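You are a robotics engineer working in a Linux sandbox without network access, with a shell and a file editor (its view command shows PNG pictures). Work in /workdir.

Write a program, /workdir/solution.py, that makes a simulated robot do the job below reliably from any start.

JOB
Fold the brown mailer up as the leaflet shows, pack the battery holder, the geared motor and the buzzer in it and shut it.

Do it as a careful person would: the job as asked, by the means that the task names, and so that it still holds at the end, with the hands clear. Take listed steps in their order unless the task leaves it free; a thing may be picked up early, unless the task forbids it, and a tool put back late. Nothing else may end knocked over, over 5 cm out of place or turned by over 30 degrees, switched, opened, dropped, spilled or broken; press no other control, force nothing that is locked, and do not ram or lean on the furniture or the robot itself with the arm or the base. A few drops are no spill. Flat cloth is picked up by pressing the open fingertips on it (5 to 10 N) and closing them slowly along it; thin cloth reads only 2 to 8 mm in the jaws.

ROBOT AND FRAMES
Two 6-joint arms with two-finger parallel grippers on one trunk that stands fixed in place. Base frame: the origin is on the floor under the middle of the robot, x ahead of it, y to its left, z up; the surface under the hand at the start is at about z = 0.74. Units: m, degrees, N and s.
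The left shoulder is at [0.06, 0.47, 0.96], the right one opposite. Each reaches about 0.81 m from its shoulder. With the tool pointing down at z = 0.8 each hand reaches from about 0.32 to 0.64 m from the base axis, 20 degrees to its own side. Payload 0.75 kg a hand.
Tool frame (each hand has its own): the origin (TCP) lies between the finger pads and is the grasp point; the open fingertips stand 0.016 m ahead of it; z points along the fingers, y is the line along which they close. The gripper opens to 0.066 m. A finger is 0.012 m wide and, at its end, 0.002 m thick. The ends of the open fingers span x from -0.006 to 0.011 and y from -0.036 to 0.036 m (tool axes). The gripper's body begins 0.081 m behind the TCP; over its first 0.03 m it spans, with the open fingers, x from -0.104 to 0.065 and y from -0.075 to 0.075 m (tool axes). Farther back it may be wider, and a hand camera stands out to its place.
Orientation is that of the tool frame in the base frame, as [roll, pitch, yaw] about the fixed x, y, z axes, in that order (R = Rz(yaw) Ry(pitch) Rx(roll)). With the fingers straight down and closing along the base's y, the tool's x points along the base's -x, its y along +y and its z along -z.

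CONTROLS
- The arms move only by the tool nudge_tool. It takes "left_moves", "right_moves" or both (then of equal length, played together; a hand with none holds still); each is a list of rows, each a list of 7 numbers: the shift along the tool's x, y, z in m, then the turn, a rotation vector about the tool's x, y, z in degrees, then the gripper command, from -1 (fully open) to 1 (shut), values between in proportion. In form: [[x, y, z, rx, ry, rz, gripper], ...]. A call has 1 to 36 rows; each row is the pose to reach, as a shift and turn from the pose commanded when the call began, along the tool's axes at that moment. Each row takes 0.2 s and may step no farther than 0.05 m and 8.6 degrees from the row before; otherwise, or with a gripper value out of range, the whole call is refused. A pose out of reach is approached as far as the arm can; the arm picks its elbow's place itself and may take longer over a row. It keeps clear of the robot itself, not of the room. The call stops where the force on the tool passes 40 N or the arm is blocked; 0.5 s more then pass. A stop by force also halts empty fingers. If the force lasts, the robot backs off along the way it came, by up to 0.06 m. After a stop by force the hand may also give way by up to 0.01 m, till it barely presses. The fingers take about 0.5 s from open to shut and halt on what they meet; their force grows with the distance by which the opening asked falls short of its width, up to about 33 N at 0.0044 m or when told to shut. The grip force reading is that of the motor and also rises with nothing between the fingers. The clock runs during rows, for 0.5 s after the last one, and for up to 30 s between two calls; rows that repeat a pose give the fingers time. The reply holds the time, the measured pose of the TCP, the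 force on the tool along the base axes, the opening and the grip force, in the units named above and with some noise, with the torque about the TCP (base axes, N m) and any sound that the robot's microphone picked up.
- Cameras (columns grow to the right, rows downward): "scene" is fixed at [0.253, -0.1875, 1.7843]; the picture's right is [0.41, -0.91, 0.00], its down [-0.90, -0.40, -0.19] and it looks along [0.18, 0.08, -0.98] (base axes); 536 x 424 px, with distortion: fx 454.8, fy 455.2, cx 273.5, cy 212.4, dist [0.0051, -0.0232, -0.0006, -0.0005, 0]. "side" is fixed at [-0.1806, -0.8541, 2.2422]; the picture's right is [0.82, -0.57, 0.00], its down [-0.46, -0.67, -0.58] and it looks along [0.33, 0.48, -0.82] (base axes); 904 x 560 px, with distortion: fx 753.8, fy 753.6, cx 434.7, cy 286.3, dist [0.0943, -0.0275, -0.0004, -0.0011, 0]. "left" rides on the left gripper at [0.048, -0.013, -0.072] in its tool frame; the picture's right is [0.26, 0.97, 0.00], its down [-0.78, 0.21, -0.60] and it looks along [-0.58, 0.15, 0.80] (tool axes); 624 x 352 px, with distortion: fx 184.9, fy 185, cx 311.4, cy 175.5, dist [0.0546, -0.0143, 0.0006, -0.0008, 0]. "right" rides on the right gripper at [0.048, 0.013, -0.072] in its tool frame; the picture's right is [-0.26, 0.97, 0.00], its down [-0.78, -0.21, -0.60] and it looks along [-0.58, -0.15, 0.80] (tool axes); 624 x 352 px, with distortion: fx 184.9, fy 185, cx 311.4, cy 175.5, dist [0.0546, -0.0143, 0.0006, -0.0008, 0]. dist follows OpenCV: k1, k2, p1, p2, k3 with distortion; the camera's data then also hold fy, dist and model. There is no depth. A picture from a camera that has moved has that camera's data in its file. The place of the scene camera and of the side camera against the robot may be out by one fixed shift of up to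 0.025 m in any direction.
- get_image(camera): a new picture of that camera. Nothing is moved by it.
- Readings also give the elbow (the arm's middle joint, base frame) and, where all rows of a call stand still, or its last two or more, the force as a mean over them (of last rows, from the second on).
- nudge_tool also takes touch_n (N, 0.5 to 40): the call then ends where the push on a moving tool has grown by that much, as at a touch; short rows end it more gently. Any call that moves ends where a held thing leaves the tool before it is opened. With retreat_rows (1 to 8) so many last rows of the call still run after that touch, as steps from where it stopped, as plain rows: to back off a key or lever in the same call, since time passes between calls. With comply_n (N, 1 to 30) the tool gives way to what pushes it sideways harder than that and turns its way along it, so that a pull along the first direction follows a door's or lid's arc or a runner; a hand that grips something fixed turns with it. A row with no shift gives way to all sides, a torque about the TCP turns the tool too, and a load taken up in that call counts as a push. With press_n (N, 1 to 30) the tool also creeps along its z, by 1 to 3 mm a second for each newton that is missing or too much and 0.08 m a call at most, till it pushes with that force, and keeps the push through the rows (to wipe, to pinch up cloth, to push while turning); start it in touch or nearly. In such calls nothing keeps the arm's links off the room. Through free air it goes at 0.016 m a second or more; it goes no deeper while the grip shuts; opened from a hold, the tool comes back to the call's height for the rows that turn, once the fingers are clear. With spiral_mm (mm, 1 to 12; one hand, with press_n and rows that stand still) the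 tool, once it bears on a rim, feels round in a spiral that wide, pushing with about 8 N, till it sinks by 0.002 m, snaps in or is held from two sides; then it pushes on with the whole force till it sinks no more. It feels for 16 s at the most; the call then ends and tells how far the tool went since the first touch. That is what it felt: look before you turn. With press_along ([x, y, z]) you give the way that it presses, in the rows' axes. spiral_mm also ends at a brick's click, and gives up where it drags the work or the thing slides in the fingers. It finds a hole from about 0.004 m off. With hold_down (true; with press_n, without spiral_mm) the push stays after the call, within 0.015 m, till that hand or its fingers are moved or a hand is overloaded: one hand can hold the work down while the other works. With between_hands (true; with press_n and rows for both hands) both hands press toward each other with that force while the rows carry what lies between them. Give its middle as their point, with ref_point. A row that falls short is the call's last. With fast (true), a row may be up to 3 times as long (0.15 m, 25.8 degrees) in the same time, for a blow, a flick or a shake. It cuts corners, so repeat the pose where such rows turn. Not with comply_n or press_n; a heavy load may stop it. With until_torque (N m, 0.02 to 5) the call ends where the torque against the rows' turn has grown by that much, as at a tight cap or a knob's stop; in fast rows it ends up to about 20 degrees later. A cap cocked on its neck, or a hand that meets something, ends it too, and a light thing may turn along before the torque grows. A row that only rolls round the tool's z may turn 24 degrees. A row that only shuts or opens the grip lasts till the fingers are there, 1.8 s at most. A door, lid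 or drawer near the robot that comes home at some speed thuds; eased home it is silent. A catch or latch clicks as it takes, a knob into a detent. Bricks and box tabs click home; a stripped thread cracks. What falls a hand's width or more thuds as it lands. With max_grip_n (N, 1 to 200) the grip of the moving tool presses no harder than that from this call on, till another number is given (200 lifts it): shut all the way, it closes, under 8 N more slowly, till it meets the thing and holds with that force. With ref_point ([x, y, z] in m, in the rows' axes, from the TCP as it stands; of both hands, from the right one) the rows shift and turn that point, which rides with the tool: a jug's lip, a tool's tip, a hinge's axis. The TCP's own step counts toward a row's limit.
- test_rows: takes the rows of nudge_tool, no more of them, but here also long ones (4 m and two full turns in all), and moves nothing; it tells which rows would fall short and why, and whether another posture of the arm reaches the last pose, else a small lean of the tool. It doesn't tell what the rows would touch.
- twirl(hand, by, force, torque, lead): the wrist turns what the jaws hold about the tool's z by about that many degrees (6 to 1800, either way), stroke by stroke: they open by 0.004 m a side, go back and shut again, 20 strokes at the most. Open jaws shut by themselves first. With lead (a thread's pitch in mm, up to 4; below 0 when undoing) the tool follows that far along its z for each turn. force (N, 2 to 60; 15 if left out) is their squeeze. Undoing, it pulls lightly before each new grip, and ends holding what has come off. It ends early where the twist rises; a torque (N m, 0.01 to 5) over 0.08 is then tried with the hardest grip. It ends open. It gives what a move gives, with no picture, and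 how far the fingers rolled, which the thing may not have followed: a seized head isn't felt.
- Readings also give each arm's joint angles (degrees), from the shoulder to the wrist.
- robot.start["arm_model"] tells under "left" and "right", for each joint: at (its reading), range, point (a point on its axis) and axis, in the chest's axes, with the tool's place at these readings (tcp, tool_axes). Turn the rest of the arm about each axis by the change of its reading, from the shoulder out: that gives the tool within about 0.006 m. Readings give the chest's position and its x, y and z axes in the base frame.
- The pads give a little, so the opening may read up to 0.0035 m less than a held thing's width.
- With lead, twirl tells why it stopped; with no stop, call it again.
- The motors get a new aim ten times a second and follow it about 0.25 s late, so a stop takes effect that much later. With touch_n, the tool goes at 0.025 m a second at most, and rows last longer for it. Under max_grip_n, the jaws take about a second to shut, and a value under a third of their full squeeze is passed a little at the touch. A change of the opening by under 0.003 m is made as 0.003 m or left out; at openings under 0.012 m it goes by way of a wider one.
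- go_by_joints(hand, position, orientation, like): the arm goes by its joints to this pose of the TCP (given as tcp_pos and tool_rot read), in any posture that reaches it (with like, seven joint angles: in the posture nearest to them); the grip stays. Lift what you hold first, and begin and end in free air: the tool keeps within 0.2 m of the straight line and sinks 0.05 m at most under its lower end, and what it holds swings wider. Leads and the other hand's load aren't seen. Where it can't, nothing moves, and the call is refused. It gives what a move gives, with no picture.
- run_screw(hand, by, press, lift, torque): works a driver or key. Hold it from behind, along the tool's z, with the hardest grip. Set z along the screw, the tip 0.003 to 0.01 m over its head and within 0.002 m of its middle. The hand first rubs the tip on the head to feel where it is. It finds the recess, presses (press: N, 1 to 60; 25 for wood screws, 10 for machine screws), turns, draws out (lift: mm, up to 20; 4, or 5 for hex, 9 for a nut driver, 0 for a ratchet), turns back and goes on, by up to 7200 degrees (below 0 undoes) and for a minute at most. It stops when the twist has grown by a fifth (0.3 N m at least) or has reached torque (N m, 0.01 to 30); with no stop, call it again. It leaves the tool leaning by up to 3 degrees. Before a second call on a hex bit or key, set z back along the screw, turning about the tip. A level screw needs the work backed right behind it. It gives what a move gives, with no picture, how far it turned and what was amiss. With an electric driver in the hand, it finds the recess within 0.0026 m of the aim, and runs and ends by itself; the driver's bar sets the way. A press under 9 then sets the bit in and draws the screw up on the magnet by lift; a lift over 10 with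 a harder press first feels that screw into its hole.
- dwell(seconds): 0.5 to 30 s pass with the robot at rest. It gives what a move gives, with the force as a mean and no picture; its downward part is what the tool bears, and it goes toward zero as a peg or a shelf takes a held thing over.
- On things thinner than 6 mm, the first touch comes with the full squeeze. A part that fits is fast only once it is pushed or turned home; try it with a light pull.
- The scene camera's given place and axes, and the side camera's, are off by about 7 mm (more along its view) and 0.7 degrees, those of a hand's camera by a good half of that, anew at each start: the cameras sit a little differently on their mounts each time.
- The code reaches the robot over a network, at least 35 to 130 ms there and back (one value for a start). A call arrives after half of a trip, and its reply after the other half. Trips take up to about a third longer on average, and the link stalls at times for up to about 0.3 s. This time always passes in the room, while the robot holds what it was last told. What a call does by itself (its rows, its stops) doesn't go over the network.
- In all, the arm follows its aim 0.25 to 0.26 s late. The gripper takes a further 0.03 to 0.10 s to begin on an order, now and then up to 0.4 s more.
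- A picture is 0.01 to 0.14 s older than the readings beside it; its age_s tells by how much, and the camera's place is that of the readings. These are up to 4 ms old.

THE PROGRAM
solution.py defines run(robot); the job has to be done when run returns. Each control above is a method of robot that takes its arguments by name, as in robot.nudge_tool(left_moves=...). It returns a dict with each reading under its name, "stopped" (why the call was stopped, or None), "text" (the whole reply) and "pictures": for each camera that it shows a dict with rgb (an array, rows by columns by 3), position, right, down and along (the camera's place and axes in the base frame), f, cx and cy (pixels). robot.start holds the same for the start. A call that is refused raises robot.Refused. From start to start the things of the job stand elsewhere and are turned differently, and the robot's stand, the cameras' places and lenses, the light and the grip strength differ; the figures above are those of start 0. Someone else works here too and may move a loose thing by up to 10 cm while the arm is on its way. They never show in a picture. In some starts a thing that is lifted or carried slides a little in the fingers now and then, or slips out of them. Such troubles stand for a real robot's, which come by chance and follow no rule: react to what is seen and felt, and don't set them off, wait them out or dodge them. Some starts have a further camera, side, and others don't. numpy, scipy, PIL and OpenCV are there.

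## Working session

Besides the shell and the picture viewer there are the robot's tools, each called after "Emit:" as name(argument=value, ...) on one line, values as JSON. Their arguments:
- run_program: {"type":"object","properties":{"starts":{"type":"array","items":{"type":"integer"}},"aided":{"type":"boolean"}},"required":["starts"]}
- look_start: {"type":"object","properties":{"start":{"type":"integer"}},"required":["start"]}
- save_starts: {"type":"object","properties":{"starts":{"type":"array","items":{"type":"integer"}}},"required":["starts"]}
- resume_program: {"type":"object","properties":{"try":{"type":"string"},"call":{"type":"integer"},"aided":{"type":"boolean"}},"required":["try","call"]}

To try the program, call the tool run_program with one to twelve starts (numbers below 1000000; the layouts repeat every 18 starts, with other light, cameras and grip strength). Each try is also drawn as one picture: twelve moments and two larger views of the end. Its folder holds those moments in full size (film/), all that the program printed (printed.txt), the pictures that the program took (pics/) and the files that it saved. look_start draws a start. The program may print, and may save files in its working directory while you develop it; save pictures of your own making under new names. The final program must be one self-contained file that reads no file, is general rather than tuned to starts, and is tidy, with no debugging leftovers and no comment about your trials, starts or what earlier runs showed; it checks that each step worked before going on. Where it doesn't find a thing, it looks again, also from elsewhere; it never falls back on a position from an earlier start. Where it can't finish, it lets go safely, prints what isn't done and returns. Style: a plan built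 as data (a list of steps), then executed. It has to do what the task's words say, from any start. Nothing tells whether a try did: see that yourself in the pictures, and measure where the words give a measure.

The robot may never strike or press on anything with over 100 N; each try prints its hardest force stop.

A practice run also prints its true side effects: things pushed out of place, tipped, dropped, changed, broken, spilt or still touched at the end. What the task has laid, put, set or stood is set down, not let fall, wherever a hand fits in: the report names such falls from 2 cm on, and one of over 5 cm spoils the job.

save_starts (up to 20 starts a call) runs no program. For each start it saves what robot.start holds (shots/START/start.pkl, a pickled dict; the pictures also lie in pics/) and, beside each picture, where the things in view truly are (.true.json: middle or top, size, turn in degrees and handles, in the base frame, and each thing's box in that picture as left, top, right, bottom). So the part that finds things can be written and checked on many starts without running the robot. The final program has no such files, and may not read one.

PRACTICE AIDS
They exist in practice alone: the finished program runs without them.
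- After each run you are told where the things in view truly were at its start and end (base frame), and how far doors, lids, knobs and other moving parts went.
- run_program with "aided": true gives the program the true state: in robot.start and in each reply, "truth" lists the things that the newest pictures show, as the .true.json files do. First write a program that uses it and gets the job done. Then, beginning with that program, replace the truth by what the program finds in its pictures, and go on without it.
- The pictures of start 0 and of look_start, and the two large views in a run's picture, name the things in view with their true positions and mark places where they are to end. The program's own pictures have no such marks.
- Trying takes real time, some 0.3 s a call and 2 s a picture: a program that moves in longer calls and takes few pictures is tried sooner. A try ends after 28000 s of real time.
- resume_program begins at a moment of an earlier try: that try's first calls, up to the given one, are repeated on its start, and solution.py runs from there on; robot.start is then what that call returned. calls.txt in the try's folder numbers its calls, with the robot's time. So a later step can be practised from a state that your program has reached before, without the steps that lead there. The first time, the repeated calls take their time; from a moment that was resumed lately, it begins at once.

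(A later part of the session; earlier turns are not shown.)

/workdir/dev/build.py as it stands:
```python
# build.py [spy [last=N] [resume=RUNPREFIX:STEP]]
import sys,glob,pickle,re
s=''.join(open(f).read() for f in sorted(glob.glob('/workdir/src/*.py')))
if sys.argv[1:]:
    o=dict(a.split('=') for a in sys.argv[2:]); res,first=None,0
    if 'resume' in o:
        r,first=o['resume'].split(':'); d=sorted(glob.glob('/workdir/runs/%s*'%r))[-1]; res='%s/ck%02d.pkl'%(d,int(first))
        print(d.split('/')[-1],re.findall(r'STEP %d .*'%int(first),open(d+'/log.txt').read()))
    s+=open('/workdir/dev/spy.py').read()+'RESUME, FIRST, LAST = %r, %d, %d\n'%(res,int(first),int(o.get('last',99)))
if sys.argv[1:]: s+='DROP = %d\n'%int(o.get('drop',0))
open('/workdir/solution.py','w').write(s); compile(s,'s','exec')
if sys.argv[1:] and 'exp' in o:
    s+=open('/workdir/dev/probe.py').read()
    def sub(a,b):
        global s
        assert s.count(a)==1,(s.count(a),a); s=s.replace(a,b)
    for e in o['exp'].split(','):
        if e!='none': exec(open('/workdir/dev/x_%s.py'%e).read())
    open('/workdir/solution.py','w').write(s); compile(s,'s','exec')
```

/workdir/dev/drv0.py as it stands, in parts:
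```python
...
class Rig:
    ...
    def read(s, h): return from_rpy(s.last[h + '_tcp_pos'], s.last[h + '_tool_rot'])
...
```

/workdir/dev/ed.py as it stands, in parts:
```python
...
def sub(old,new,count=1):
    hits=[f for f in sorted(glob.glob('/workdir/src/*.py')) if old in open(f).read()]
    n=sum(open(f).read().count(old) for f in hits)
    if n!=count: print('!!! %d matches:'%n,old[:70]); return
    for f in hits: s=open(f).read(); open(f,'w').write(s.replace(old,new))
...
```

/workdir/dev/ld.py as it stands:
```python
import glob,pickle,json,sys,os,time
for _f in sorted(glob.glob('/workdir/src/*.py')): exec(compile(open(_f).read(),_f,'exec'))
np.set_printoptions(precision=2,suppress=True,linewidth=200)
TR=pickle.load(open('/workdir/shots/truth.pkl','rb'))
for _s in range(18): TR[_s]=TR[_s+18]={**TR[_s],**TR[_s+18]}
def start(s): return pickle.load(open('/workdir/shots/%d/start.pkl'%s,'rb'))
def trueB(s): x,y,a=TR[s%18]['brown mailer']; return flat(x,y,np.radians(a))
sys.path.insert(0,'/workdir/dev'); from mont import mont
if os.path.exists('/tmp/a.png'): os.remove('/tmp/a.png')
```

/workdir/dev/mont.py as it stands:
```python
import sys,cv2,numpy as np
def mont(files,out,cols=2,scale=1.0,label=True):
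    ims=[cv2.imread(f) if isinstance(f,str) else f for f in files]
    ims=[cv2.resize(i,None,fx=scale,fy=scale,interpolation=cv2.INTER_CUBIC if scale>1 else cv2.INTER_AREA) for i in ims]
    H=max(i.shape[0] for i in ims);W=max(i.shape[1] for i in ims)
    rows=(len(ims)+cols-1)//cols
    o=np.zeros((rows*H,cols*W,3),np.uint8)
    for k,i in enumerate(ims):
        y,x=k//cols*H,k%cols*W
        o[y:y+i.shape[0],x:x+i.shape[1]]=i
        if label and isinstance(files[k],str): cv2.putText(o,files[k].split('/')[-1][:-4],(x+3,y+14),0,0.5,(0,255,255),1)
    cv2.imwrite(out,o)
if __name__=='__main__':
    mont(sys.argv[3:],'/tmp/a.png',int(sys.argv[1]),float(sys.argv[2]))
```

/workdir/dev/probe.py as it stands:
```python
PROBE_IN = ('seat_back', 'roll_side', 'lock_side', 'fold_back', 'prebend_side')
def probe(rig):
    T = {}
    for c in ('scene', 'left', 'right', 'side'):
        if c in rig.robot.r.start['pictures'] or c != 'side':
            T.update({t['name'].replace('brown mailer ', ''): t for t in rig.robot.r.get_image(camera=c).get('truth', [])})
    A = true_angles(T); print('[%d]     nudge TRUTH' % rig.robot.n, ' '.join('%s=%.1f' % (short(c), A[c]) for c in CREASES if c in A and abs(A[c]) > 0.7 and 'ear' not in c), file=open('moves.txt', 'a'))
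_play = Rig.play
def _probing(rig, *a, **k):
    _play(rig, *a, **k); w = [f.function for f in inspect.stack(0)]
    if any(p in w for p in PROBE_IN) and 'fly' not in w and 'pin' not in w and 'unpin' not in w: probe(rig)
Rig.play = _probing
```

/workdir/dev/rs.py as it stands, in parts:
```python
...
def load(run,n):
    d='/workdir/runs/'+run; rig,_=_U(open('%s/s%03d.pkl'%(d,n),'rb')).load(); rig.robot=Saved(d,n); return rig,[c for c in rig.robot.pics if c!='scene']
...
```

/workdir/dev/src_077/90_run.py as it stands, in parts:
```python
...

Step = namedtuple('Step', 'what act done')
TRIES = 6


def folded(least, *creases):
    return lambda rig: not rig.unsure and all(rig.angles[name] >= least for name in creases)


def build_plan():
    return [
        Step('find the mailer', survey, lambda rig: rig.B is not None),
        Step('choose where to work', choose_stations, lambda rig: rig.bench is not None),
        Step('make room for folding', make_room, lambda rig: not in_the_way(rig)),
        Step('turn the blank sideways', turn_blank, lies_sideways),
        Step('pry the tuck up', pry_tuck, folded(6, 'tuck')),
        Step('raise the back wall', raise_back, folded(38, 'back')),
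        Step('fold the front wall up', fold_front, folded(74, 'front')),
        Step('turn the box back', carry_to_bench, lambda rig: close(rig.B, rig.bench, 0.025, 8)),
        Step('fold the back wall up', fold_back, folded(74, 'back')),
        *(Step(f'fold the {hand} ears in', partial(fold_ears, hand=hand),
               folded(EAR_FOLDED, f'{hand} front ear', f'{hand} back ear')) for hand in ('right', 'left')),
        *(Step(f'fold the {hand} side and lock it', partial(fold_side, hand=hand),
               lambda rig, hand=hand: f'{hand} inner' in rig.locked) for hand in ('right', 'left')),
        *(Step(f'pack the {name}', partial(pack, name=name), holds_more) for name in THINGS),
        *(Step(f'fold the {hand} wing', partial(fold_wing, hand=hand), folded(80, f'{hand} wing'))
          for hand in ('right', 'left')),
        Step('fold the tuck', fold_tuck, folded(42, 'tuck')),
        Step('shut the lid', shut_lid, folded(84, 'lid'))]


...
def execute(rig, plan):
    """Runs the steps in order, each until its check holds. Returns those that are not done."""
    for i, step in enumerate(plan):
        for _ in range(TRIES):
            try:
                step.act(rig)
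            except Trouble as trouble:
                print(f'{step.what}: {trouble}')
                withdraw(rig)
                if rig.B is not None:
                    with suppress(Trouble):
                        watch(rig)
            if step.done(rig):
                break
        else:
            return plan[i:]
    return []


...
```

```bash
cd /workdir && sed -n '/STEP 16/,$p' runs/077_start73/log.txt | cut -c1-200; for s in 70 71 72 74 75 77; do echo == $s; grep -E "fold_tuck.*tuck=|END|click" runs/077_start$s/log.txt | cut -c1-200; done
```

```text
STEP 16 fold the right wing call 361 t=945
 [364] fold_wing:1735 (0.365 -0.004 -90.7) err(5.5 -2.2 -0.8) 141/190 
 [369] fold_wing:1739 (0.368 -0.001 -90.9) err(5.3 -1.6 -1.0) 133/194 
 [378] fold_wing:1744 (0.371 0.003 -90.6) err(0.7 -0.8 -0.7) 205/312,210/318 tuck=17(13) RW=86(85)
STEP 17 fold the left wing call 380 t=1011
 [383] fold_wing:1735 (0.371 0.003 -90.3) err(0.8 -0.6 -0.4) 146/183 tuck=12(13)
 [390] fold_wing:1739 (0.367 0.001 -89.8) err(0.5 0.1 0.1) 144/191 
 [399] fold_wing:1744 (0.367 -0.001 -90.1) err(1.0 -0.2 -0.2) 239/367,244/357 tuck=17(13) LW=93(93)
STEP 18 fold the tuck call 401 t=1080
 [403] fold_tuck:1765 (0.367 -0.002 -90.3) err(1.7 0.2 -0.4) 242/390 
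 [412] fold_tuck:1774 (0.369 -0.000 -88.3) err(0.3 -0.3 -0.4) 196/305,259/359 tuck=12(13)
AGAIN 18 fold the tuck call 414 t=1101
 [416] fold_tuck:1765 (0.370 -0.001 -88.3) err(1.3 0.2 -0.4) 281/387 
 [425] fold_tuck:1774 (0.369 0.000 -88.3) err(1.0 -1.8 -0.4) 220/335,219/336 tuck=63(13)
STEP 19 shut the lid call 427 t=1123
 [429] shut_lid:1792 (0.367 -0.000 -87.9) err(1.4 -4.2 0.0) 131/188 tuck=63(64)
 [441] shut_lid:1809 (0.366 -0.004 -89.3) err(0.7 -2.0 -0.4) 140/184,159/232 lid=88(0) tuck=88(64) RW=87(89)
END [] calls 453 t=1202 LFE=90 front=90 LO=90 LT=94 LI=86 LBE=90 back=89 RFE=90 RO=90 LW=93 RT=92 lid=0 RBE=90 RW=89 RI=87 tuck=64
== 70
   [256] roll_side:1580<fold_side:1632: heard: click, click
   [294] roll_side:1580<fold_side:1632: heard: click, click
 [421] fold_tuck:1774 (0.369 0.003 -89.6) err(-1.2 -1.5 0.5) 332/509,344/511 tuck=63(14)
END [] calls 449 t=1192 LO=90 LT=91 LFE=90 LI=88 LBE=90 front=90 back=89 LW=93 lid=0 RFE=90 RO=90 RBE=90 tuck=64 RT=90 RI=89 RW=93
== 71
   [245] roll_side:1580<fold_side:1632: heard: click, click
   [281] roll_side:1580<fold_side:1632: heard: click, click
 [407] fold_tuck:1765 (0.372 0.002 -90.3) err(0.2 0.5 -0.2) 234/384 tuck=11(13)
 [416] fold_tuck:1774 (0.373 0.006 -89.6) err(-2.0 -0.7 0.5) 219/354 tuck=64(13)
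END [] calls 444 t=1177 LBE=90 LO=90 LT=92 back=89 LI=88 LW=94 LFE=90 lid=0 front=90 RBE=90 RO=90 tuck=64 RW=93 RFE=90 RT=91 RI=88
== 72
   [306] roll_side:1580<fold_side:1632: heard: click, click
   [344] leave:857<roll_side:1586<fold_side:1632: heard: click, click
 [471] fold_tuck:1774 (0.368 0.002 -89.8) err(0.2 0.3 0.1) 377/511 tuck=62(13)
END [] calls 499 t=1301 RI=85 RT=94 LO=90 LFE=90 LT=90 LI=89 LBE=90 front=90 back=89 LW=91 lid=0 RFE=90 RO=90 tuck=64 RBE=90 RW=92
== 74
   [260] roll_side:1580<fold_side:1632: heard: click, click
   [298] roll_side:1580<fold_side:1632: heard: click, click
 [432] fold_tuck:1774 (0.372 0.002 -89.8) err(-0.2 -1.0 -0.3) 364/478,369/475 tuck=61(13)
END [] calls 460 t=1206 RI=86 LO=90 LT=90 LBE=90 LI=89 LFE=90 back=89 LW=92 front=90 lid=1 RBE=90 RO=90 tuck=63 RT=93 RFE=90 RW=91
== 75
   [253] leave:857<roll_side:1586<fold_side:1632: heard: click, click
   [290] roll_side:1580<fold_side:1632: heard: click, click
 [418] fold_tuck:1774 (0.371 0.002 -90.2) err(2.1 0.1 -1.3) 250/377,252/373 tuck=62(13)
END [] calls 446 t=1204 LO=90 LT=94 LFE=90 LI=86 LBE=90 front=90 back=89 LW=95 lid=-0 RFE=90 RO=90 tuck=64 RBE=90 RT=89 RI=90 RW=90
== 77
   [251] roll_side:1580<fold_side:1632: heard: click, click
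   [289] roll_side:1580<fold_side:1632: heard: click, click
 [425] fold_tuck:1774 (0.369 0.002 -90.0) err(-1.9 -2.5 -0.8) 273/393 tuck=64(13)
END [] calls 453 t=1190 LO=90 LT=87 LBE=90 LI=92 LFE=90 back=89 front=90 LW=89 lid=1 RBE=90 RO=90 tuck=64 RW=92 RFE=90 RT=90 RI=89
```

```bash
cd /workdir && cat dev/v.py; sed -n '/STEP 13/,/STEP 16/p' runs/077_start73/log.txt | cut -c1-160; ls runs/069_start111/pics | tail -50 | tr '\n' ' '
```

```text
# usage: v.py RUNPREFIX cols scale n1 n2 ... (call numbers; a-b for range)
import sys,glob,pickle,os;sys.path.insert(0,'/workdir/dev')
from mont import *
if os.path.exists('/tmp/a.png'): os.remove('/tmp/a.png')
d=sorted(glob.glob('/workdir/runs/'+sys.argv[1]+'*'))[-1]; ims=[]
for a in sys.argv[4:]:
    cam=''
    if ':' in a: a,cam=a.split(':')
    r=a.split('-')
    for n in range(int(r[0]),int(r[-1])+1):
        for f in glob.glob(d+'/p%03d_%s*.pkl'%(n,cam)):
            p,_=pickle.load(open(f,'rb')); im=p['rgb'][...,::-1].copy()
            if 'side' in f or 'scene' in f:
                X=np.array([0.36,0,0.8])-p['position']; u=p['f']*np.array([X@p['right'],X@p['down']])/(X@p['along'])+[p['cx'],p['cy']]
                k=1.25*p['f']/(X@p['along'])/500; im=cv2.warpAffine(im,np.array([[k*.64,0,u[0]-312*k*.64],[0,k*.64,u[1]-176*k*.64]]),(624,352),flags=cv2.WARP_INVERSE_MAP|cv2.INTER_CUBIC)
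                im=(255*(im/255.)**0.8).astype(np.uint8)
            cv2.putText(im,f.split('/')[-1][1:-4],(3,18),0,0.7,(0,0,255),2); ims.append(im)
mont(ims,'/tmp/a.png',int(sys.argv[2]),float(sys.argv[3]))
STEP 13 pack the battery holder call 290 t=810
 [291] covered 0
 [293] battery holder 0.95 (0.512 0.315 -130.0) err(-2.2 -1.0 178.9)
 [295] battery holder 0.95 (0.511 0.314 -130.0) err(-3.7 -0.8 178.9)
 [300] pack:1707 (0.364 -0.004 -90.8) err(5.3 -2.6 -0.9) 155/198,123/181 
 [310] covered 2092
STEP 14 pack the geared motor call 310 t=850
 [311] covered 2104
 [313] geared motor 0.91 (0.267 -0.378 -35.0) err(-0.0 1.9 -1.1)
 [319] geared motor 0.88 (0.354 -0.388 -40.0) err(0.6 1.7 -2.1)
 [321] geared motor 0.91 (0.350 -0.387 -40.0) err(-2.5 -0.1 -2.1)
 [323] geared motor 0.90 (0.351 -0.387 -40.0) err(-2.4 0.6 -2.1)
 [329] pack:1707 (0.365 -0.006 -89.9) err(6.8 -1.4 0.0) 159/191,158/192 
 [339] covered 3576
STEP 15 pack the buzzer call 339 t=903
 [340] covered 3580
 [342] buzzer 0.90 (0.426 -0.443 -45.0) err(1.7 0.5 -179.1)
 [344] buzzer 0.89 (0.427 -0.443 -45.0) err(1.7 -0.2 -179.1)
 [350] pack:1707 (0.365 -0.006 -89.7) err(7.0 -2.0 0.2) 158/191,159/192 
 [361] covered 4980
STEP 16 fold the right wing call 361 t=945
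390_scene.json 390_scene.png 391_right.json 391_right.png 396_scene.json 396_scene.png 397_right.json 397_right.png 406_scene.json 406_scene.png 407_left.json 407_left.png 408_right.json 408_right.png 411_scene.json 411_scene.png 412_left.json 412_left.png 418_scene.json 418_scene.png 419_left.json 419_left.png 428_scene.json 428_scene.png 429_left.json 429_left.png 430_right.json 430_right.png 432_scene.json 432_scene.png 433_left.json 433_left.png 434_right.json 434_right.png 441_scene.json 441_scene.png 442_left.json 442_left.png 443_right.json 443_right.png 445_scene.json 445_scene.png 446_left.json 446_left.png 458_scene.json 458_scene.png 459_left.json 459_left.png 460_right.json 460_right.png 
```

```bash
cd /workdir && cat > dev/packed.py <<'E'
# packed.py RUNGLOB: per start, crops of the scene picture after packing and at the end
import sys,glob,json,cv2,numpy as np,os;sys.path.insert(0,'/workdir/dev')
from mont import mont
ims=[]
for d in [d for g in sys.argv[1:] for d in sorted(glob.glob('/workdir/runs/'+g))]:
    fs=sorted(glob.glob(d+'/pics/*_scene.png'),key=lambda f:int(os.path.basename(f).split('_')[0])); spy=os.path.exists(d+'/log.txt')
    for f in (fs[-11-spy],fs[-1]):
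        p={k:np.array(v) for k,v in json.load(open(f[:-3]+'json')).items()}; im=cv2.imread(f)
        X=np.array([0.38,0,0.78])-p['position']; u=p.get('f',p.get('fx'))*np.array([X@p['right'],X@p['down']])/(X@p['along'])+[p['cx'],p['cy']]
        k=0.27*p.get('f',p.get('fx'))/(X@p['along'])/210; im=cv2.warpAffine(im,np.array([[k,0,u[0]-105*k],[0,k,u[1]-105*k]]),(210,210),flags=cv2.WARP_INVERSE_MAP|cv2.INTER_CUBIC)
        im=(255*(im/255.)**0.7).astype(np.uint8); cv2.putText(im,d.split('start')[1],(3,16),0,0.55,(0,0,255),2); ims.append(im)
mont(ims,'/tmp/a.png',6 if len(ims)>4 else 4,1)
E
python3 dev/packed.py 069_start111 077_start73
```

```text
(no output)
```

View /tmp/a.png

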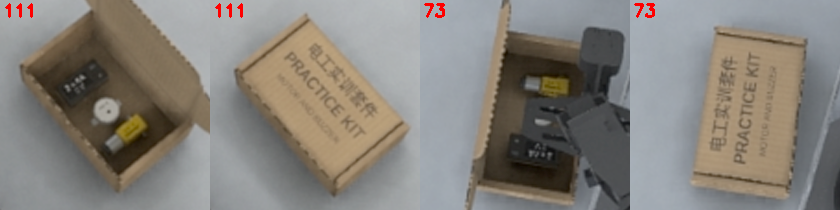

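```bash
cd /workdir && python3 - <<'E'
exec(open('/workdir/dev/ed.py').read())
sub("""Step = namedtuple('Step', 'what act done')
TRIES = 6
""","""Step = namedtuple('Step', 'what act done tries', defaults=[6])
""")
sub("pry_tuck, folded(6, 'tuck')),","pry_tuck, folded(6, 'tuck'), tries=12),")
sub("for _ in range(TRIES):","for _ in range(step.tries):")
E
cat src/00_head.py src/10_card.py src/20_view.py src/30_fit.py
```

```text
"""Folds the brown mailer, packs the battery holder, the geared motor and the buzzer in it, and shuts it.

The job is the list of steps that build_plan() returns; execute() runs each step until its check holds.
Card springs back to about 0.6 of a fold that was held for a while, so creases are over-folded and held.

The box frame has its origin under the middle of the mailer's base, X to the right, Y toward the lid, Z up.
Lengths are in metres and forces in newtons. Crease angles and tool leans are in degrees, the rest in radians.
"""
import re
from collections import namedtuple
from contextlib import contextmanager, suppress
from functools import partial
from itertools import product

import cv2
import numpy as np
from scipy.spatial.transform import Rotation

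TABLE = 0.74
HANDS = ('left', 'right')
OWN = {'left': -1, 'right': 1}
OTHER = {'left': 'right', 'right': 'left'}
EX, EY, EZ = np.eye(3)


class Trouble(Exception):
    """A move or a look that did not go as meant."""


# ---------------------------------------------------------------- geometry

def sind(a):
    return np.sin(np.radians(a))


def cosd(a):
    return np.cos(np.radians(a))


def unit(v):
    return np.asarray(v, float) / (np.linalg.norm(v) + 1e-12)


def ry(a):
    c, s = np.cos(a), np.sin(a)
    return np.array([[c, 0, s], [0, 1, 0], [-s, 0, c]])


def rz(a):
    c, s = np.cos(a), np.sin(a)
    return np.array([[c, -s, 0], [s, c, 0], [0, 0, 1]])


def turn(vector):
    return cv2.Rodrigues(np.array(vector, float))[0]


def pose(R=np.eye(3), p=(0, 0, 0)):
    T = np.eye(4)
    T[:3, :3], T[:3, 3] = R, p
    return T


def inv(T):
    return pose(T[:3, :3].T, -T[:3, :3].T @ T[:3, 3])


def apply(T, points):
    return np.asarray(points, float) @ T[:3, :3].T + T[:3, 3]


def exp6(v):
    return pose(turn(v[3:]), v[:3])


def log6(T):
    return np.r_[T[:3, 3], Rotation.from_matrix(T[:3, :3]).as_rotvec()]


def flat(x, y, yaw):
    """A frame that lies on the table."""
    return pose(rz(yaw), [x, y, TABLE])


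def heading(T):
    return np.arctan2(T[1, 0], T[0, 0])


def between(A, B, share):
    """The frame on the table that lies this share of the way from A to B."""
    x, y = A[:2, 3] + share * (B[:2, 3] - A[:2, 3])
    return flat(x, y, heading(A) + share * heading(inv(A) @ B))


def close(A, B, metres, degrees):
    return np.linalg.norm(A[:2, 3] - B[:2, 3]) < metres and abs(np.degrees(heading(inv(A) @ B))) < degrees


def solve(residual, x, sigma, scale):
    """Robust least squares from x on, with a prior of spread sigma about zero."""
    prior = 1 / np.asarray(sigma, float) ** 2
    for k in range(4):
        r = residual(x)
        if k % 2 == 0:
            J = np.stack([(residual(x + e) - r) / 1e-6 for e in 1e-6 * np.eye(len(x))], 1)
        w = 1 / (1 + (r / scale) ** 2)
        x = x - np.linalg.solve(J.T @ (J * w[:, None]) + np.diag(prior), J.T @ (w * r) + prior * x)
    return x


# ---------------------------------------------------------------- the mailer's shape

MID = 0.0015                       # half the card's thickness
WALL_Y, WALL_HEIGHT = 0.059, 0.068  # the creases of the front and back walls, and the walls' height
SIDE_X, INNER_X, SIDE_END = 0.0983, 0.1732, 0.24
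TUCK_Y, TUCK_END = 0.241, 0.303

Panel = namedtuple('Panel', 'parent pin axis outline')


def cut_panels():
    """The panels of the flat blank, each with the crease by which it hangs on its parent."""
    def mirrored(half):
        return np.r_[half, (np.array(half) * [-1, 1])[::-1]]

    cuts = {  # millimetres: parent, a point of the crease, the way the panel lies from it, outline
        'base': (None, (0, 0), (0, 0), mirrored([(98.3, -59), (98.3, 59)])),
        'front': ('base', (0, -59), (0, -1), mirrored([(3, -116.5), (9, -121), (11, -127), (95, -127), (95, -59)])),
        'back': ('base', (0, 59), (0, 1), mirrored([(95, 59), (95, 127)])),
        'lid': ('back', (0, 127), (0, 1), mirrored([(87.5, 127), (87.5, 241)])),
        'tuck': ('lid', (0, 241), (0, 1), mirrored([(81.5, 241), (81.5, 288), (77, 298), (66, 303)]))}
    ear = np.array([(95, 62), (145, 62), (148, 65), (148, 111.5), (124, 124), (95, 124.5)])
    right_half = {
        'outer': ('base', 98.3, [(98.3, -60), (166.3, -60), (166.3, 60), (98.3, 60)]),
        'top': ('outer', 166.3, [(166.3, -57), (173.2, -57), (173.2, 57), (166.3, 57)]),
        'inner': ('top', 173.2, [(173.2, -57), (240, -53), (240, 53), (173.2, 57)]),
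        'front ear': ('front', 95, (ear * [1, -1])[::-1]),
        'back ear': ('back', 95, ear),
        'wing': ('lid', 87.5, [(87.5, 130), (100, 132.5), (113, 141), (128, 156), (144, 180), (144.3, 213),
                               (87.5, 236)])}
    for (side, s), (name, (parent, x, outline)) in product(OWN.items(), right_half.items()):
        parent = f'{side} {parent}' if parent in right_half else parent
        cuts[f'{side} {name}'] = (parent, (s * x, 0), (s, 0), (np.array(outline) * [s, 1])[::s])
    return {name: Panel(parent, np.r_[np.array(pin) * 1e-3, MID], np.cross([*lies, 0], EZ), outline * 1e-3)
            for name, (parent, pin, lies, outline) in cuts.items()}


PANELS = cut_panels()
NAMES = list(PANELS)
CREASES = NAMES[1:]
CORNERS = np.concatenate([np.c_[p.outline, np.zeros(len(p.outline))] for p in PANELS.values()])


def lineage(name):
    return [] if name == 'base' else [name] + lineage(PANELS[name].parent)


CARRIES = np.array([[crease in lineage(name) for crease in CREASES] for name in NAMES])


def frames(angles):
    """Where each panel of the flat blank goes in the box frame at these crease angles."""
    out = {'base': np.eye(4)}
    for name in CREASES:
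        parent, pin, axis, _ = PANELS[name]
        R = turn(axis * np.radians(angles.get(name, 0.0)))
        out[name] = out[parent] @ pose(R, pin - R @ pin)
    return out


def outside(name, angles, x, y, gap=0.0):
    """The point that stands gap off a panel's outer face, at (x, y) of the flat blank."""
    return apply(frames(angles)[name], [x, y, -gap])


def draw_blank(B, pixel, shape):
    """A picture of the flat blank at B that holds each panel's number, and -1 beside it."""
    picture = np.full(shape, -1, np.int16)
    for i, panel in enumerate(PANELS.values()):
        outline = pixel(panel.outline @ B[:2, :2].T + B[:2, 3])
        cv2.fillPoly(picture, [np.round(8 * outline).astype(np.int32)], i, shift=3)
    return picture


LABELS = draw_blank(np.eye(4), lambda p: p * 1e3 + 350, (700, 700))


def panel_at(points):
    cell = np.clip(np.round(points * 1e3 + 350), 0, 699).astype(int)
    return LABELS[cell[..., 1], cell[..., 0]]


# ---------------------------------------------------------------- pictures

def sample(picture, uv):
    """The picture's values at a two-dimensional array of pixels; nan beyond its rim."""
    uv = uv.astype(np.float32)
    return cv2.remap(picture, uv[..., 0], uv[..., 1], cv2.INTER_LINEAR,
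                     borderMode=cv2.BORDER_CONSTANT, borderValue=np.nan)


def ramp(values, low, high):
    return np.clip((values - low) / (high - low), 0, 1).astype(np.float32)


FINGER = 1e-3 * np.array([*product((-3, 10), (-1.5, 3.5), [17]), *product((-25, 25), (1, 30), (-39, -65))])


class View:
    """A picture and its camera. Colours are reckoned against the grey of the table."""

    def __init__(self, picture):
        self.focal = np.array([picture['f'], picture.get('fy', picture['f'])])
        self.centre = np.array([picture['cx'], picture['cy']])
        self.dist = np.array(picture.get('dist', np.zeros(5)), float)
        U, _, V = np.linalg.svd(np.c_[picture['right'], picture['down'], picture['along']])
        self.given = self.T = pose(U @ V, picture['position'])
        rgb = cv2.GaussianBlur(np.asarray(picture['rgb'], np.float32), (0, 0), 0.7)
        self.size = np.array(rgb.shape[1::-1])
        level = rgb.mean(-1)
        grey = (np.ptp(rgb, axis=-1) < 0.27 * level) & (level > 0.55 * np.percentile(level, 90))
        table = np.median(rgb[grey], 0) if grey.mean() > 0.02 else np.percentile(level, 85)
        red, green, blue = np.moveaxis(rgb / np.float32(table), -1, 0)
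        self.light = (red + green + blue) / 3
        self.warmth = (red - blue) / (3 * self.light + 0.2)
        self.yellow = (green - blue) / (3 * self.light + 0.2)
        self.brown = ramp(self.warmth, 0.08, 0.13)
        self.bare = (1 - self.brown) * ramp(self.light, 0.5, 0.65)
        self.clear = self.brown + self.bare          # not hidden by the dark arms
        self.past_fingers = np.ones_like(self.light)

    def pixel(self, X):
        """The pixels of points that are given in the camera's frame."""
        z = np.maximum(X[..., 2], 1e-4)
        x, y = X[..., 0] / z, X[..., 1] / z
        k1, k2, p1, p2, k3 = self.dist
        r2 = np.minimum(x * x + y * y, 4.2)
        gain = 1 + r2 * (k1 + r2 * (k2 + r2 * k3))
        return np.stack([x * gain + 2 * p1 * x * y + p2 * (r2 + 2 * x * x),
                         y * gain + p1 * (r2 + 2 * y * y) + 2 * p2 * x * y], -1) * self.focal + self.centre

    def project(self, points, T=None):
        return self.pixel(apply(inv(self.T if T is None else T), points))

    def mask_fingers(self, mount, width):
        for side in (1, -1):
            outline = self.project((FINGER + width / 2 * EY) * [1, side, 1], mount)
            cv2.fillConvexPoly(self.past_fingers, cv2.convexHull(np.int32(outline)), 0)

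    def holds(self, uv, rim=5):
        return (uv >= rim).all(-1) & (uv < self.size - rim).all(-1)

    def rays(self, uv):
        K = np.array([[self.focal[0], 0, self.centre[0]], [0, self.focal[1], self.centre[1]], [0, 0, 1]])
        xy = cv2.undistortPointsIter(np.asarray(uv, float).reshape(-1, 1, 2), K, self.dist, None, None,
                                     (cv2.TERM_CRITERIA_COUNT, 20, 0)).reshape(-1, 2)
        return np.c_[xy, np.ones(len(xy))]


class Grid:
    """Square cells over a part of the table; columns run along x and rows along y."""

    def __init__(self, low, high, cell):
        self.low, self.cell = np.array(low, float), cell
        self.points = np.stack(np.meshgrid(*(np.arange(a, b, cell) for a, b in zip(low, high))), -1)
        self.shape = self.points.shape[:2]

    def pixel(self, points):
        return (points - self.low) / self.cell

    def seen(self, view, picture, height=0.0):
        """One of a view's pictures as it would look from above, if all in it lay at this height."""
        return sample(picture, view.project(np.dstack([self.points, np.full(self.shape, TABLE + height)])))

    def best(self, score):
        """The highest of the cells' scores, and its x and y."""
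        return score.max(), *self.points[np.unravel_index(score.argmax(), self.shape)]


def correlate(picture, stencil):
    return cv2.filter2D(picture, -1, stencil.astype(np.float32), borderType=cv2.BORDER_CONSTANT)


WORKSPACE = ((0.1, -0.7), (0.85, 0.7))


def find_blank(view, yaws):
    """The rough place of the flat blank, and the share of it that the view shows there."""
    grid = Grid(*WORKSPACE, 0.007)
    card = np.nan_to_num(grid.seen(view, view.brown - view.bare))
    n = int(0.33 / grid.cell)
    found = []
    for yaw in yaws:
        shape = (draw_blank(pose(rz(yaw)), lambda p: p / grid.cell + n, (2 * n + 1,) * 2) >= 0).astype(np.float32)
        stencil = 2 * shape - cv2.dilate(shape, np.ones((5, 5)))
        found.append((*grid.best(correlate(card, stencil / np.abs(stencil).sum())), yaw))
    score, *place = max(found)
    return flat(*place), score


def find_table_edges(view, B):
    """The straight lines that pass close before the flat blank, each as its normal and its offset along that."""
    grid = Grid((0.1, -0.6), (0.65, 0.6), 0.003)
    light = np.nan_to_num(grid.seen(view, view.light))
    free = cv2.erode((grid.seen(view, view.bare) > 0.5).astype(np.uint8), np.ones((9, 9))) > 0
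    slope = np.stack(np.gradient(light - cv2.GaussianBlur(light, (0, 0), 2.5))[::-1], -1)[free]
    lines = []
    for angle in np.arange(-45, 45.1, 0.5):
        normal = np.array([cosd(angle), sind(angle)])
        first = (apply(B, CORNERS)[:, :2] @ normal).min() - 0.08
        band = ((grid.points[free] @ normal - first) / grid.cell).astype(int)
        near = (band > 0) & (band < 36)
        length = np.abs(np.bincount(band[near], np.clip(slope[near] @ normal / 0.02, -1, 1) * grid.cell, 36))
        lines.append((length.max(), *normal, first + grid.cell * length.argmax()))
    edges = [line[1:] for i, line in enumerate(lines) if line[0] > 0.1 and line == max(lines[max(i - 12, 0):i + 13])]
    return np.array(edges + [(1, 0, min(apply(B, CORNERS)[:, 0].min(), 0.2))])


def oblong(x0, x1, width):
    return np.array(list(product((x0, x1), (-width / 2, width / 2)))) * 1e-3


# spot, top: where along a thing to grip and to press; specks: the size of details that its feature passes over;
# parts: each an outline, a height, and the feature's value there
Thing = namedtuple('Thing', 'width spot top specks feature parts')
THINGS = {
    'battery holder': Thing(0.034, 0, 0, 0.008, lambda v: ramp(v.light, 0.7, 0.4) * (1 - v.brown),
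                            [(oblong(-34, 34, 34), 0.018, 1)]),
    'geared motor': Thing(0.023, -0.004, -0.012, 0,
                          lambda v: ramp(v.yellow, 0.12, 0.22) - 0.4 * ramp(v.light, 0.7, 0.3),
                          [(oblong(25, 32.5, 17), 0.017, -0.4), (oblong(4, 25, 20), 0.017, -0.15),
                           (oblong(-32.5, 4.5, 22.5), 0.019, 1)]),
    'buzzer': Thing(0.033, 0, 0, 0.008, lambda v: ramp(v.light, 0.9, 1.35),
                    [(oblong(-24, 24, 8), 0.002, 0.7),
                     (0.0165 * np.c_[cosd(np.arange(0, 360, 15)), sind(np.arange(0, 360, 15))], 0.017, 1)])}


def match_thing(view, thing, grid, yaws, lean):
    """The best likeness of a thing within the grid, and its x, y and yaw; lean is the parallax for each metre."""
    feature = np.nan_to_num(grid.seen(view, thing.feature(view) * view.past_fingers, 0.009))
    feature = cv2.morphologyEx(feature, cv2.MORPH_CLOSE, np.ones((2 * int(thing.specks / 2 / grid.cell) + 1,) * 2))
    n, rim = int(0.07 / grid.cell), 2 * int(0.01 / grid.cell) + 1
    found = []
    for yaw in yaws:
        shape = np.zeros((2 * n + 1,) * 2, np.float32)
        for outline, height, value in thing.parts:
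            corners = np.concatenate([outline @ rz(yaw)[:2, :2].T + lean * (z - 0.009) for z in (0, height)])
            hull = cv2.convexHull(np.round(8 * (corners / grid.cell + n)).astype(np.int32))
            cv2.fillConvexPoly(shape, hull, value, shift=3)
        weight = cv2.dilate(np.float32(shape != 0), cv2.getStructuringElement(cv2.MORPH_ELLIPSE, (rim, rim)))
        weight /= weight.sum()
        level = ramp(correlate(feature, (shape == 1) / (shape == 1).sum()), 0.2, 0.45)
        shape = cv2.GaussianBlur(shape, (0, 0), 0.8)
        shape -= (shape * weight).sum()
        spread = np.abs(correlate(feature ** 2, weight) - correlate(feature, weight) ** 2) + 0.1 ** 2
        likeness = correlate(feature, shape * weight) / np.sqrt(spread * (shape ** 2 * weight).sum())
        found.append((*grid.best(likeness * level), yaw))
    return max(found)


def find_thing(view, name, window=WORKSPACE):
    """Where a thing lies on the table, and how alike the picture is there, from 0 to 1."""
    thing = THINGS[name]
    _, x, y, _ = match_thing(view, thing, Grid(*window, 0.004), np.radians(np.arange(0, 360, 20)), np.zeros(2))
    eye, spot = view.T[:3, 3], np.array([x, y])
    lean = np.clip((spot - eye[:2]) / (eye[2] - TABLE - 0.009), -2, 2)
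    grid = Grid(spot - 0.07, spot + 0.07, 0.0015)
    score, *place = match_thing(view, thing, grid, np.radians(np.arange(0, 360, 5)), lean)
    return flat(*place), score


# ---------------------------------------------------------------- fitting the mailer's shape to pictures

def lay_marks(step=0.005):
    """Points along the panels' edges and dark lines: panel, place, normal, and a line's crease (-1 for an edge)."""
    marks = []

    def add(name, a, b, crease):
        n, along = int(np.linalg.norm(b - a) / step), unit(b - a)
        marks.extend((NAMES.index(name), *(a + (b - a) * (k + 0.5) / n), along[1], -along[0], crease) for k in range(n))

    for name, (parent, pin, axis, outline) in PANELS.items():
        for a, b in zip(outline, np.roll(outline, -1, 0)):
            add(name, a, b, -1)
        if parent and not name.endswith(('top', 'inner')):
            a, *_, b = outline[np.abs((outline - pin[:2]) @ [axis[1], axis[0]]) < 1e-4]
            trim = (b - a) * (0.36 if name.endswith('outer') else 0.06)
            add(name, a + trim, b - trim, NAMES.index(name))
    for x, y in product((-0.0905, 0.0905), (-0.041, 0.021)):
        add('base', np.array([x, y]), np.array([x, y + 0.0201]), 0)
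    marks = np.array(marks)
    marks = marks[(np.abs(marks[:, 1]) < SIDE_END - 0.001) | (np.abs(marks[:, 2]) < 0.018)]
    return marks[:, 0].astype(int), marks[:, 1:3], np.c_[marks[:, 3:5], np.zeros(len(marks))], marks[:, 5].astype(int)


MARKS = lay_marks()
Sighting = namedtuple('Sighting', 'panel point normal uv sigma reach expected')
Fit = namedtuple('Fit', 'B angles cameras good expected information')


def placed(B, angles):
    return np.array([B @ T for T in frames(angles).values()])


def moved(F, panel, points):
    return np.einsum('nij,nj->ni', F[panel, :3, :3], points) + F[panel, :3, 3]


def cast(F, eye, rays):
    """The nearest panel along each ray, and how many ray lengths away it is."""
    origin, way = np.einsum('pi,pij->pj', eye - F[:, :3, 3], F[:, :3, :3])[:, None], rays @ F[:, :3, :3]
    depth = (MID - origin[..., 2]) / (way[..., 2] + 1e-12)
    hit = (panel_at(origin[..., :2] + depth[..., None] * way[..., :2]) == np.arange(len(F))[:, None]) & (depth > 0)
    depth = np.where(hit, depth, np.inf)
    return np.where(hit.any(0), depth.argmin(0), -1), depth.min(0)


def peak(score, offsets):
    """Where each row of scores peaks, and how high; of like peaks the one nearer the middle wins."""
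    score = np.nan_to_num(score, nan=-1)
    before, top, after = score[:, :-2], score[:, 1:-1], score[:, 2:]
    height = np.where((before > 0) & (after > 0) & (top >= before) & (top >= after), top, 0)
    place = offsets[1:-1] + np.diff(offsets)[0] / 2 * (before - after) / np.minimum(before - 2 * top + after, -1e-6)
    best = np.arange(len(top)), np.argmax(height * (1 - 0.3 * np.abs(offsets[1:-1]) / offsets[-1]), 1)
    return place[best], height[best]


def sight_marks(view, T, F, angles, reach):
    """Seeks the visible marks within reach millimetres of where a camera at T should show them."""
    panel, point, normal, crease = MARKS
    eye = T[:3, 3]
    to_eye = np.einsum('nji,nj->ni', F[panel, :3, :3], eye - F[panel, :3, 3]) - np.c_[point, np.full(len(point), MID)]
    cut_shows = ((to_eye * normal).sum(1) > 0) & (crease < 0)
    point = np.c_[point, np.where((to_eye[:, 2] > 0) != cut_shows, 2 * MID, 0)]
    X = apply(inv(T), moved(F, panel, point))
    uv = view.pixel(X)
    unfolded = np.array([abs(angles.get(name, 0)) < 12 for name in NAMES])[crease] & (to_eye[:, 2] > 0)
    shown = (((crease < 0) | unfolded) & (np.hypot(X[:, 0], X[:, 1]) < 2 * X[:, 2]) & (X[:, 2] > 0.02)
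             & view.holds(uv) & (np.abs(to_eye[:, 2]) > 0.1 * np.linalg.norm(to_eye, axis=1)))
    if not shown.any():
        return None
    panel, point, normal, crease, X, uv = (a[shown] for a in (panel, point, normal, crease, X, uv))
    along, across = (view.project(moved(F, panel, point + 0.001 * d), T) - uv for d in (np.cross(EZ, normal), normal))
    along /= np.linalg.norm(along, axis=1)[:, None] + 1e-9
    per_mm = along[:, 1] * across[:, 0] - along[:, 0] * across[:, 1]
    out = along[:, ::-1] * [1, -1] * np.sign(per_mm)[:, None]
    scale = view.focal[0] * 0.001 / np.linalg.norm(X, axis=1)
    aside = (2.5 + 2.5 * scale)[:, None] * out
    (inner, _), (outer, depth) = (cast(F, eye, view.rays(uv + k * aside) @ T[:3, :3].T) for k in (-1, 1))
    bent = np.abs((F[panel, :3, 2] * F[outer, :3, 2]).sum(1)) < 0.9
    is_line = (crease >= 0) & (outer >= 0) & ~bent
    is_rim = (crease < 0) & (outer < 0)
    is_step = (crease < 0) & (outer >= 0) & bent & (depth > X[:, 2] + 0.012)

    reach = max(round(reach * np.median(scale)), 2)
    offsets = np.arange(-reach, reach + 0.01, 0.5)
    N, L = out[:, None], 2 * along[:, None]
    G, W = uv[:, None] + offsets[:, None] * N, np.clip(4 * np.abs(per_mm), 2.5, 12)[:, None, None] * N

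    def light(at):
        return sum(sample(view.light, at + k * L) for k in (-1, 0, 1)) / 3 + 0.005

    def least(picture, middle, away):
        return np.minimum(sample(picture, middle - away), sample(picture, middle + away))

    a, b = light(G - W), light(G + W)
    on_card = least(view.brown, G, W) > 0.5
    rim = (sample(view.warmth, G - 1.5 * N) - sample(view.warmth, G + 1.5 * N)) / 0.05
    line = (1 - (light(G - 0.2 * W) + light(G) + light(G + 0.2 * W)) / (1.5 * (a + b))) / 0.035
    step = np.abs(np.log(light(G - 1.5 * N) / light(G + 1.5 * N))) / 0.08
    score = np.select([is_rim[:, None] & (least(view.clear, G, 3.5 * N) > 0.5),
                       (is_line & (np.abs(per_mm) > 0.35))[:, None] & on_card & (np.abs(a - b) < 0.2 * a),
                       is_step[:, None] & on_card], [rim, line, step], -1)
    offset, height = peak(score, offsets)
    expected = (inner == panel) & (is_line | is_rim | is_step) & (least(view.clear, uv[None], aside)[0] > 0.5)
    ok = expected & (height > 1)
    sigma = np.hypot(0.5, np.where(is_step, 1.2, 0.3) * scale)
    return Sighting(panel[ok], point[ok], out[ok], (uv + offset[:, None] * out)[ok], sigma[ok], reach,
                    np.bincount(panel[ok | expected & ~is_line], minlength=len(NAMES)))


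def misses(view, T, seen, points):
    return ((view.project(points, T) - seen.uv) * seen.normal).sum(1)


def fit_card(views, B, angles, loose, place=(0.01, 0.04), shake=(0.0007, 0.005), reaches=(14, 9, 6, 4, 3)):
    """Fits the box's place, its crease angles and the cameras' poses to the views.

    loose gives the spread of uncertain creases; place and shake give the spread in shift and turn of the box and
    of the cameras.
    """
    n = 3 + len(CREASES)
    first = np.array([angles.get(name, 0.0) for name in CREASES])
    spread = np.radians([loose.get(name, 3.0 if abs(angle) > 3 else 0.3) for name, angle in zip(CREASES, first)])
    prior = 1 / np.r_[place[0], place, spread, np.tile(np.repeat(shake, 3), len(views))] ** 2
    x = np.zeros(len(prior))

    def state():
        box, folds = B @ pose(rz(x[2]), [x[0], x[1], 0]), dict(zip(CREASES, first + np.degrees(x[3:n])))
        cameras = [B @ exp6(d) @ inv(B) @ view.T for view, d in zip(views, x[n:].reshape(-1, 6))]
        return box, folds, cameras, placed(box, folds)

    for reach, repeat in product(reaches, range(3)):
        box, folds, cameras, F = state()
        if repeat == 0:
            sightings = [sight_marks(view, T, F, folds, reach) for view, T in zip(views, cameras)]
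        axes = np.array([T[:3, :3] @ PANELS[name].axis for name, T in zip(CREASES, F[1:])])
        pins = np.array([apply(T, PANELS[name].pin) for name, T in zip(CREASES, F[1:])])
        information, slope = np.zeros((len(x), len(x))), np.zeros(len(x))
        good, expected = np.zeros((2, len(NAMES)), int)
        for k, (view, T, seen) in enumerate(zip(views, cameras, sightings)):
            if seen is None:
                continue
            P = moved(F, seen.panel, seen.point)
            miss = misses(view, T, seen, P)
            pull = np.stack([(misses(view, T, seen, P + e) - miss) / 1e-5 for e in 1e-5 * np.eye(3)], 1)
            whole = np.c_[pull @ B[:3, :3], np.cross(P - B[:3, 3], pull) @ B[:3, :3]]
            J = np.zeros((len(P), len(x)))
            J[:, :3] = whole[:, [0, 1, 5]]
            J[:, 3:n] = (np.cross(P[:, None] - pins, pull[:, None]) * axes).sum(2) * CARRIES[seen.panel]
            J[:, n + 6 * k:n + 6 * k + 6] = -whole
            weight = 1 / (3 * (np.maximum(seen.sigma, seen.reach / 5) ** 2 + miss ** 2))
            information += J.T @ (J * weight[:, None])
            slope += J.T @ (weight * miss)
            good += np.bincount(seen.panel[np.abs(miss) < 2.2 * seen.sigma], minlength=len(NAMES))
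            expected += seen.expected
        x -= np.linalg.solve(information + np.diag(prior), slope + prior * x)
        x[3:n] = np.clip(x[3:n], -3 * spread, 3 * spread)
    return Fit(*state()[:3], good, expected, information)


def agreement(views, B, angles):
    """How many more of the marks the views show than they lack, if the box stood so."""
    F = placed(B, angles)
    sightings = filter(None, (sight_marks(view, view.T, F, angles, 5) for view in views))
    return sum(len(seen.panel) - 0.4 * seen.expected.sum() for seen in sightings)


def find_box(view, B, angles):
    """The rough place, within a hand's length of B, where the box's outline covers the brown in a view from above."""
    grid = Grid(B[:2, 3] - 0.48, B[:2, 3] + 0.48, 0.005)
    card = np.nan_to_num(grid.seen(view, view.brown - view.bare))
    near = np.linalg.norm(grid.points - B[:2, 3], axis=-1) < 0.15
    eye, n = view.T[:3, 3] - B[:3, 3], int(0.33 / grid.cell)
    found = []
    for yaw in heading(B) + np.radians(np.arange(-100, 101, 2.5)):
        shape = np.zeros((2 * n + 1,) * 2, np.float32)
        for T, panel in zip(placed(pose(rz(yaw)), angles), PANELS.values()):
            P = apply(T, np.c_[panel.outline, np.full(len(panel.outline), MID)])
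            shadow = eye[:2] + (P[:, :2] - eye[:2]) * eye[2] / (eye[2] - P[:, 2:])
            cv2.fillPoly(shape, [np.round(8 * (shadow / grid.cell + n)).astype(np.int32)], 1, shift=3)
        found.append((*grid.best(correlate(card, shape) * near), yaw))
    return flat(*max(found)[1:])
```

```bash
cd /workdir && python3 - <<'E'
import glob,re,collections
for R in ('067','077'):
    W=collections.defaultdict(list)
    for f in sorted(glob.glob('runs/%s_*/log.txt'%R)):
        st=0
        for l in open(f):
            m=re.match(r'(STEP|AGAIN) (\d+)',l)
            if m: st=int(m[2])
            fs=[(int(a),int(b)) for a,b in re.findall(r'(\d+)/(\d+)',l)]
            if fs:
                a,b=max(fs,key=lambda t:t[0]-0.4*t[1]); W[st].append(a/b)
    print(R,' '.join('%d:%.2f'%(k,min(v)) for k,v in sorted(W.items())))
E
grep -h "fold_back:1481\|fold_ears:1517" runs/077*/log.txt | cut -c1-150
```

```text
067 3:0.89 4:0.93 5:0.91 6:0.55 7:0.78 8:0.77 9:0.50 10:0.75 11:0.76 12:0.67 13:0.68 14:0.67 15:0.64 16:0.51 17:0.48 18:0.61 19:0.67
077 3:0.88 4:0.93 5:0.93 6:0.55 7:0.81 8:0.74 9:0.56 10:0.80 11:0.74 12:0.64 13:0.66 14:0.68 15:0.69 16:0.50 17:0.47 18:0.61 19:0.56
 [185] fold_back:1481 (0.371 0.001 -90.2) err(-0.7 0.6 0.9) 413/496 back=83(48) lid=3(0)
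 [205] fold_ears:1517 (0.371 0.002 -90.3) err(-2.2 0.2 0.8) 337/575,524/597 back=73(48) RFE=97(-13) RBE=90(91)
 [225] fold_ears:1517 (0.373 0.000 -90.6) err(-1.4 0.3 0.5) 599/685,602/683 LFE=98(-13) LBE=91(92)
 [173] fold_back:1481 (0.374 -0.001 -90.3) err(-0.6 0.9 0.8) 426/499 back=83(48)
 [193] fold_ears:1517 (0.374 -0.001 -90.3) err(-1.0 -0.2 -0.2) 443/582,502/579 back=73(48) RFE=96(-11) RBE=92(92)
 [213] fold_ears:1517 (0.375 -0.001 -90.3) err(-0.9 -0.3 0.7) 550/621,547/619 LFE=94(96) LBE=90(90)
 [231] fold_back:1481 (0.372 -0.000 -90.6) err(0.2 1.6 -0.6) 448/525 back=83(48) lid=3(0)
 [251] fold_ears:1517 (0.373 -0.001 -90.4) err(-0.4 1.4 -0.4) 304/553,307/547 tuck=17(13) RFE=97(-13) RBE=88(90)
 [271] fold_ears:1517 (0.375 -0.001 -90.9) err(-1.0 1.7 -0.9) 572/680,580/681 LFE=103(-13) LBE=95(91)
 [170] fold_back:1481 (0.371 0.003 -90.3) err(0.1 0.1 -0.4) 384/470 front=83(85) back=84(48)
 [190] fold_ears:1517 (0.371 0.003 -90.2) err(-1.4 0.7 -0.3) 316/556,326/553 back=80(48) RFE=92(-11) RBE=88(90)
 [210] fold_ears:1517 (0.372 0.002 -90.4) err(0.0 -0.3 -0.5) 558/629,559/633 back=72(48) LFE=91(-11) LBE=92(92) RFE=94(98)
 [189] fold_back:1481 (0.374 -0.004 -90.4) err(-0.8 0.8 0.1) 392/441 back=83(48)
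 [209] fold_ears:1517 (0.375 -0.005 -90.5) err(-1.4 0.4 0.0) 301/544,319/554 front=83(86) back=76(48) RFE=98(-10) RBE=87(90)
 [229] fold_ears:1517 (0.375 -0.005 -90.5) err(-1.0 -0.6 0.0) 585/669,585/669 LFE=97(95) LBE=93(91)
 [179] fold_back:1481 (0.371 -0.000 -90.4) err(0.2 -0.4 -0.5) 408/476 back=83(48)
 [199] fold_ears:1517 (0.372 0.000 -90.3) err(-0.2 -0.6 -0.4) 310/547,499/564 back=74(48) RFE=97(-13) RBE=89(91)
 [219] fold_ears:1517 (0.374 -0.001 -90.1) err(-0.4 -0.4 -0.2) 561/654 LFE=99(-13) LBE=92(91)
 [195] fold_back:1481 (0.411 0.019 -80.8) err(0.8 0.0 0.1) 378/504 back=84(48)
 [215] fold_ears:1517 (0.412 0.020 -80.8) err(-1.3 0.3 0.1) 274/551,455/540 back=76(48) RFE=96(-13) RBE=91(91)
 [235] fold_ears:1517 (0.412 0.019 -80.7) err(-0.6 0.1 0.2) 560/645,554/644 back=73(48) LFE=99(96) LBE=91(90)
 [178] fold_back:1481 (0.371 -0.003 -90.2) err(-0.8 -0.2 -1.0) 419/492 back=83(48)
 [198] fold_ears:1517 (0.371 -0.003 -90.4) err(-1.1 -0.1 -0.2) 493/587,494/590 back=74(48) RFE=93(-12) RBE=91(91)
 [218] fold_ears:1517 (0.372 -0.002 -90.3) err(-1.0 -0.5 -0.1) 570/675,571/675 LFE=99(-12) LBE=90(89)
```

```bash
cd /workdir && awk 'length>120 {print FILENAME": "FNR}' src/*.py; python3 dev/dry2.py -q 4 15 0 5 2>&1 | grep -E "=>|start|Trouble|Error|:.*room" ; python3 dev/build.py && python3 - <<'E'
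import ast,re,collections
s=open('/workdir/solution.py').read(); t=ast.parse(s)
names=collections.Counter(re.findall(r'[A-Za-z_]\w*',s))
defs=[n.name for n in ast.walk(t) if isinstance(n,(ast.FunctionDef,ast.ClassDef))]+[n.id for n in ast.walk(t) if isinstance(n,ast.Name) and isinstance(n.ctx,ast.Store)]
print('unused',[d for d in set(defs) if names[d]<2]); print(len(s.splitlines()), 'open(' in s, 'pickle' in s, 'truth' in s)
E
python3 -m pyflakes solution.py 2>&1 | head; cp solution.py dev/solution_078.py
```

```text
start 4
  => (0.405 -0.020 0) (0.395 0.020 -81) [] 280 97 1027
start 15
  => (0.350 -0.050 0) (0.370 -0.000 -90) [] 281 97 1036
start 0
  => (0.350 0.050 -180) (0.370 -0.000 -90) [] 279 101 1025
start 5
  => (0.350 -0.050 0) (0.370 -0.000 -90) [] 280 97 1034
unused []
1900 False False False
python3.13: No module named pyflakes
```

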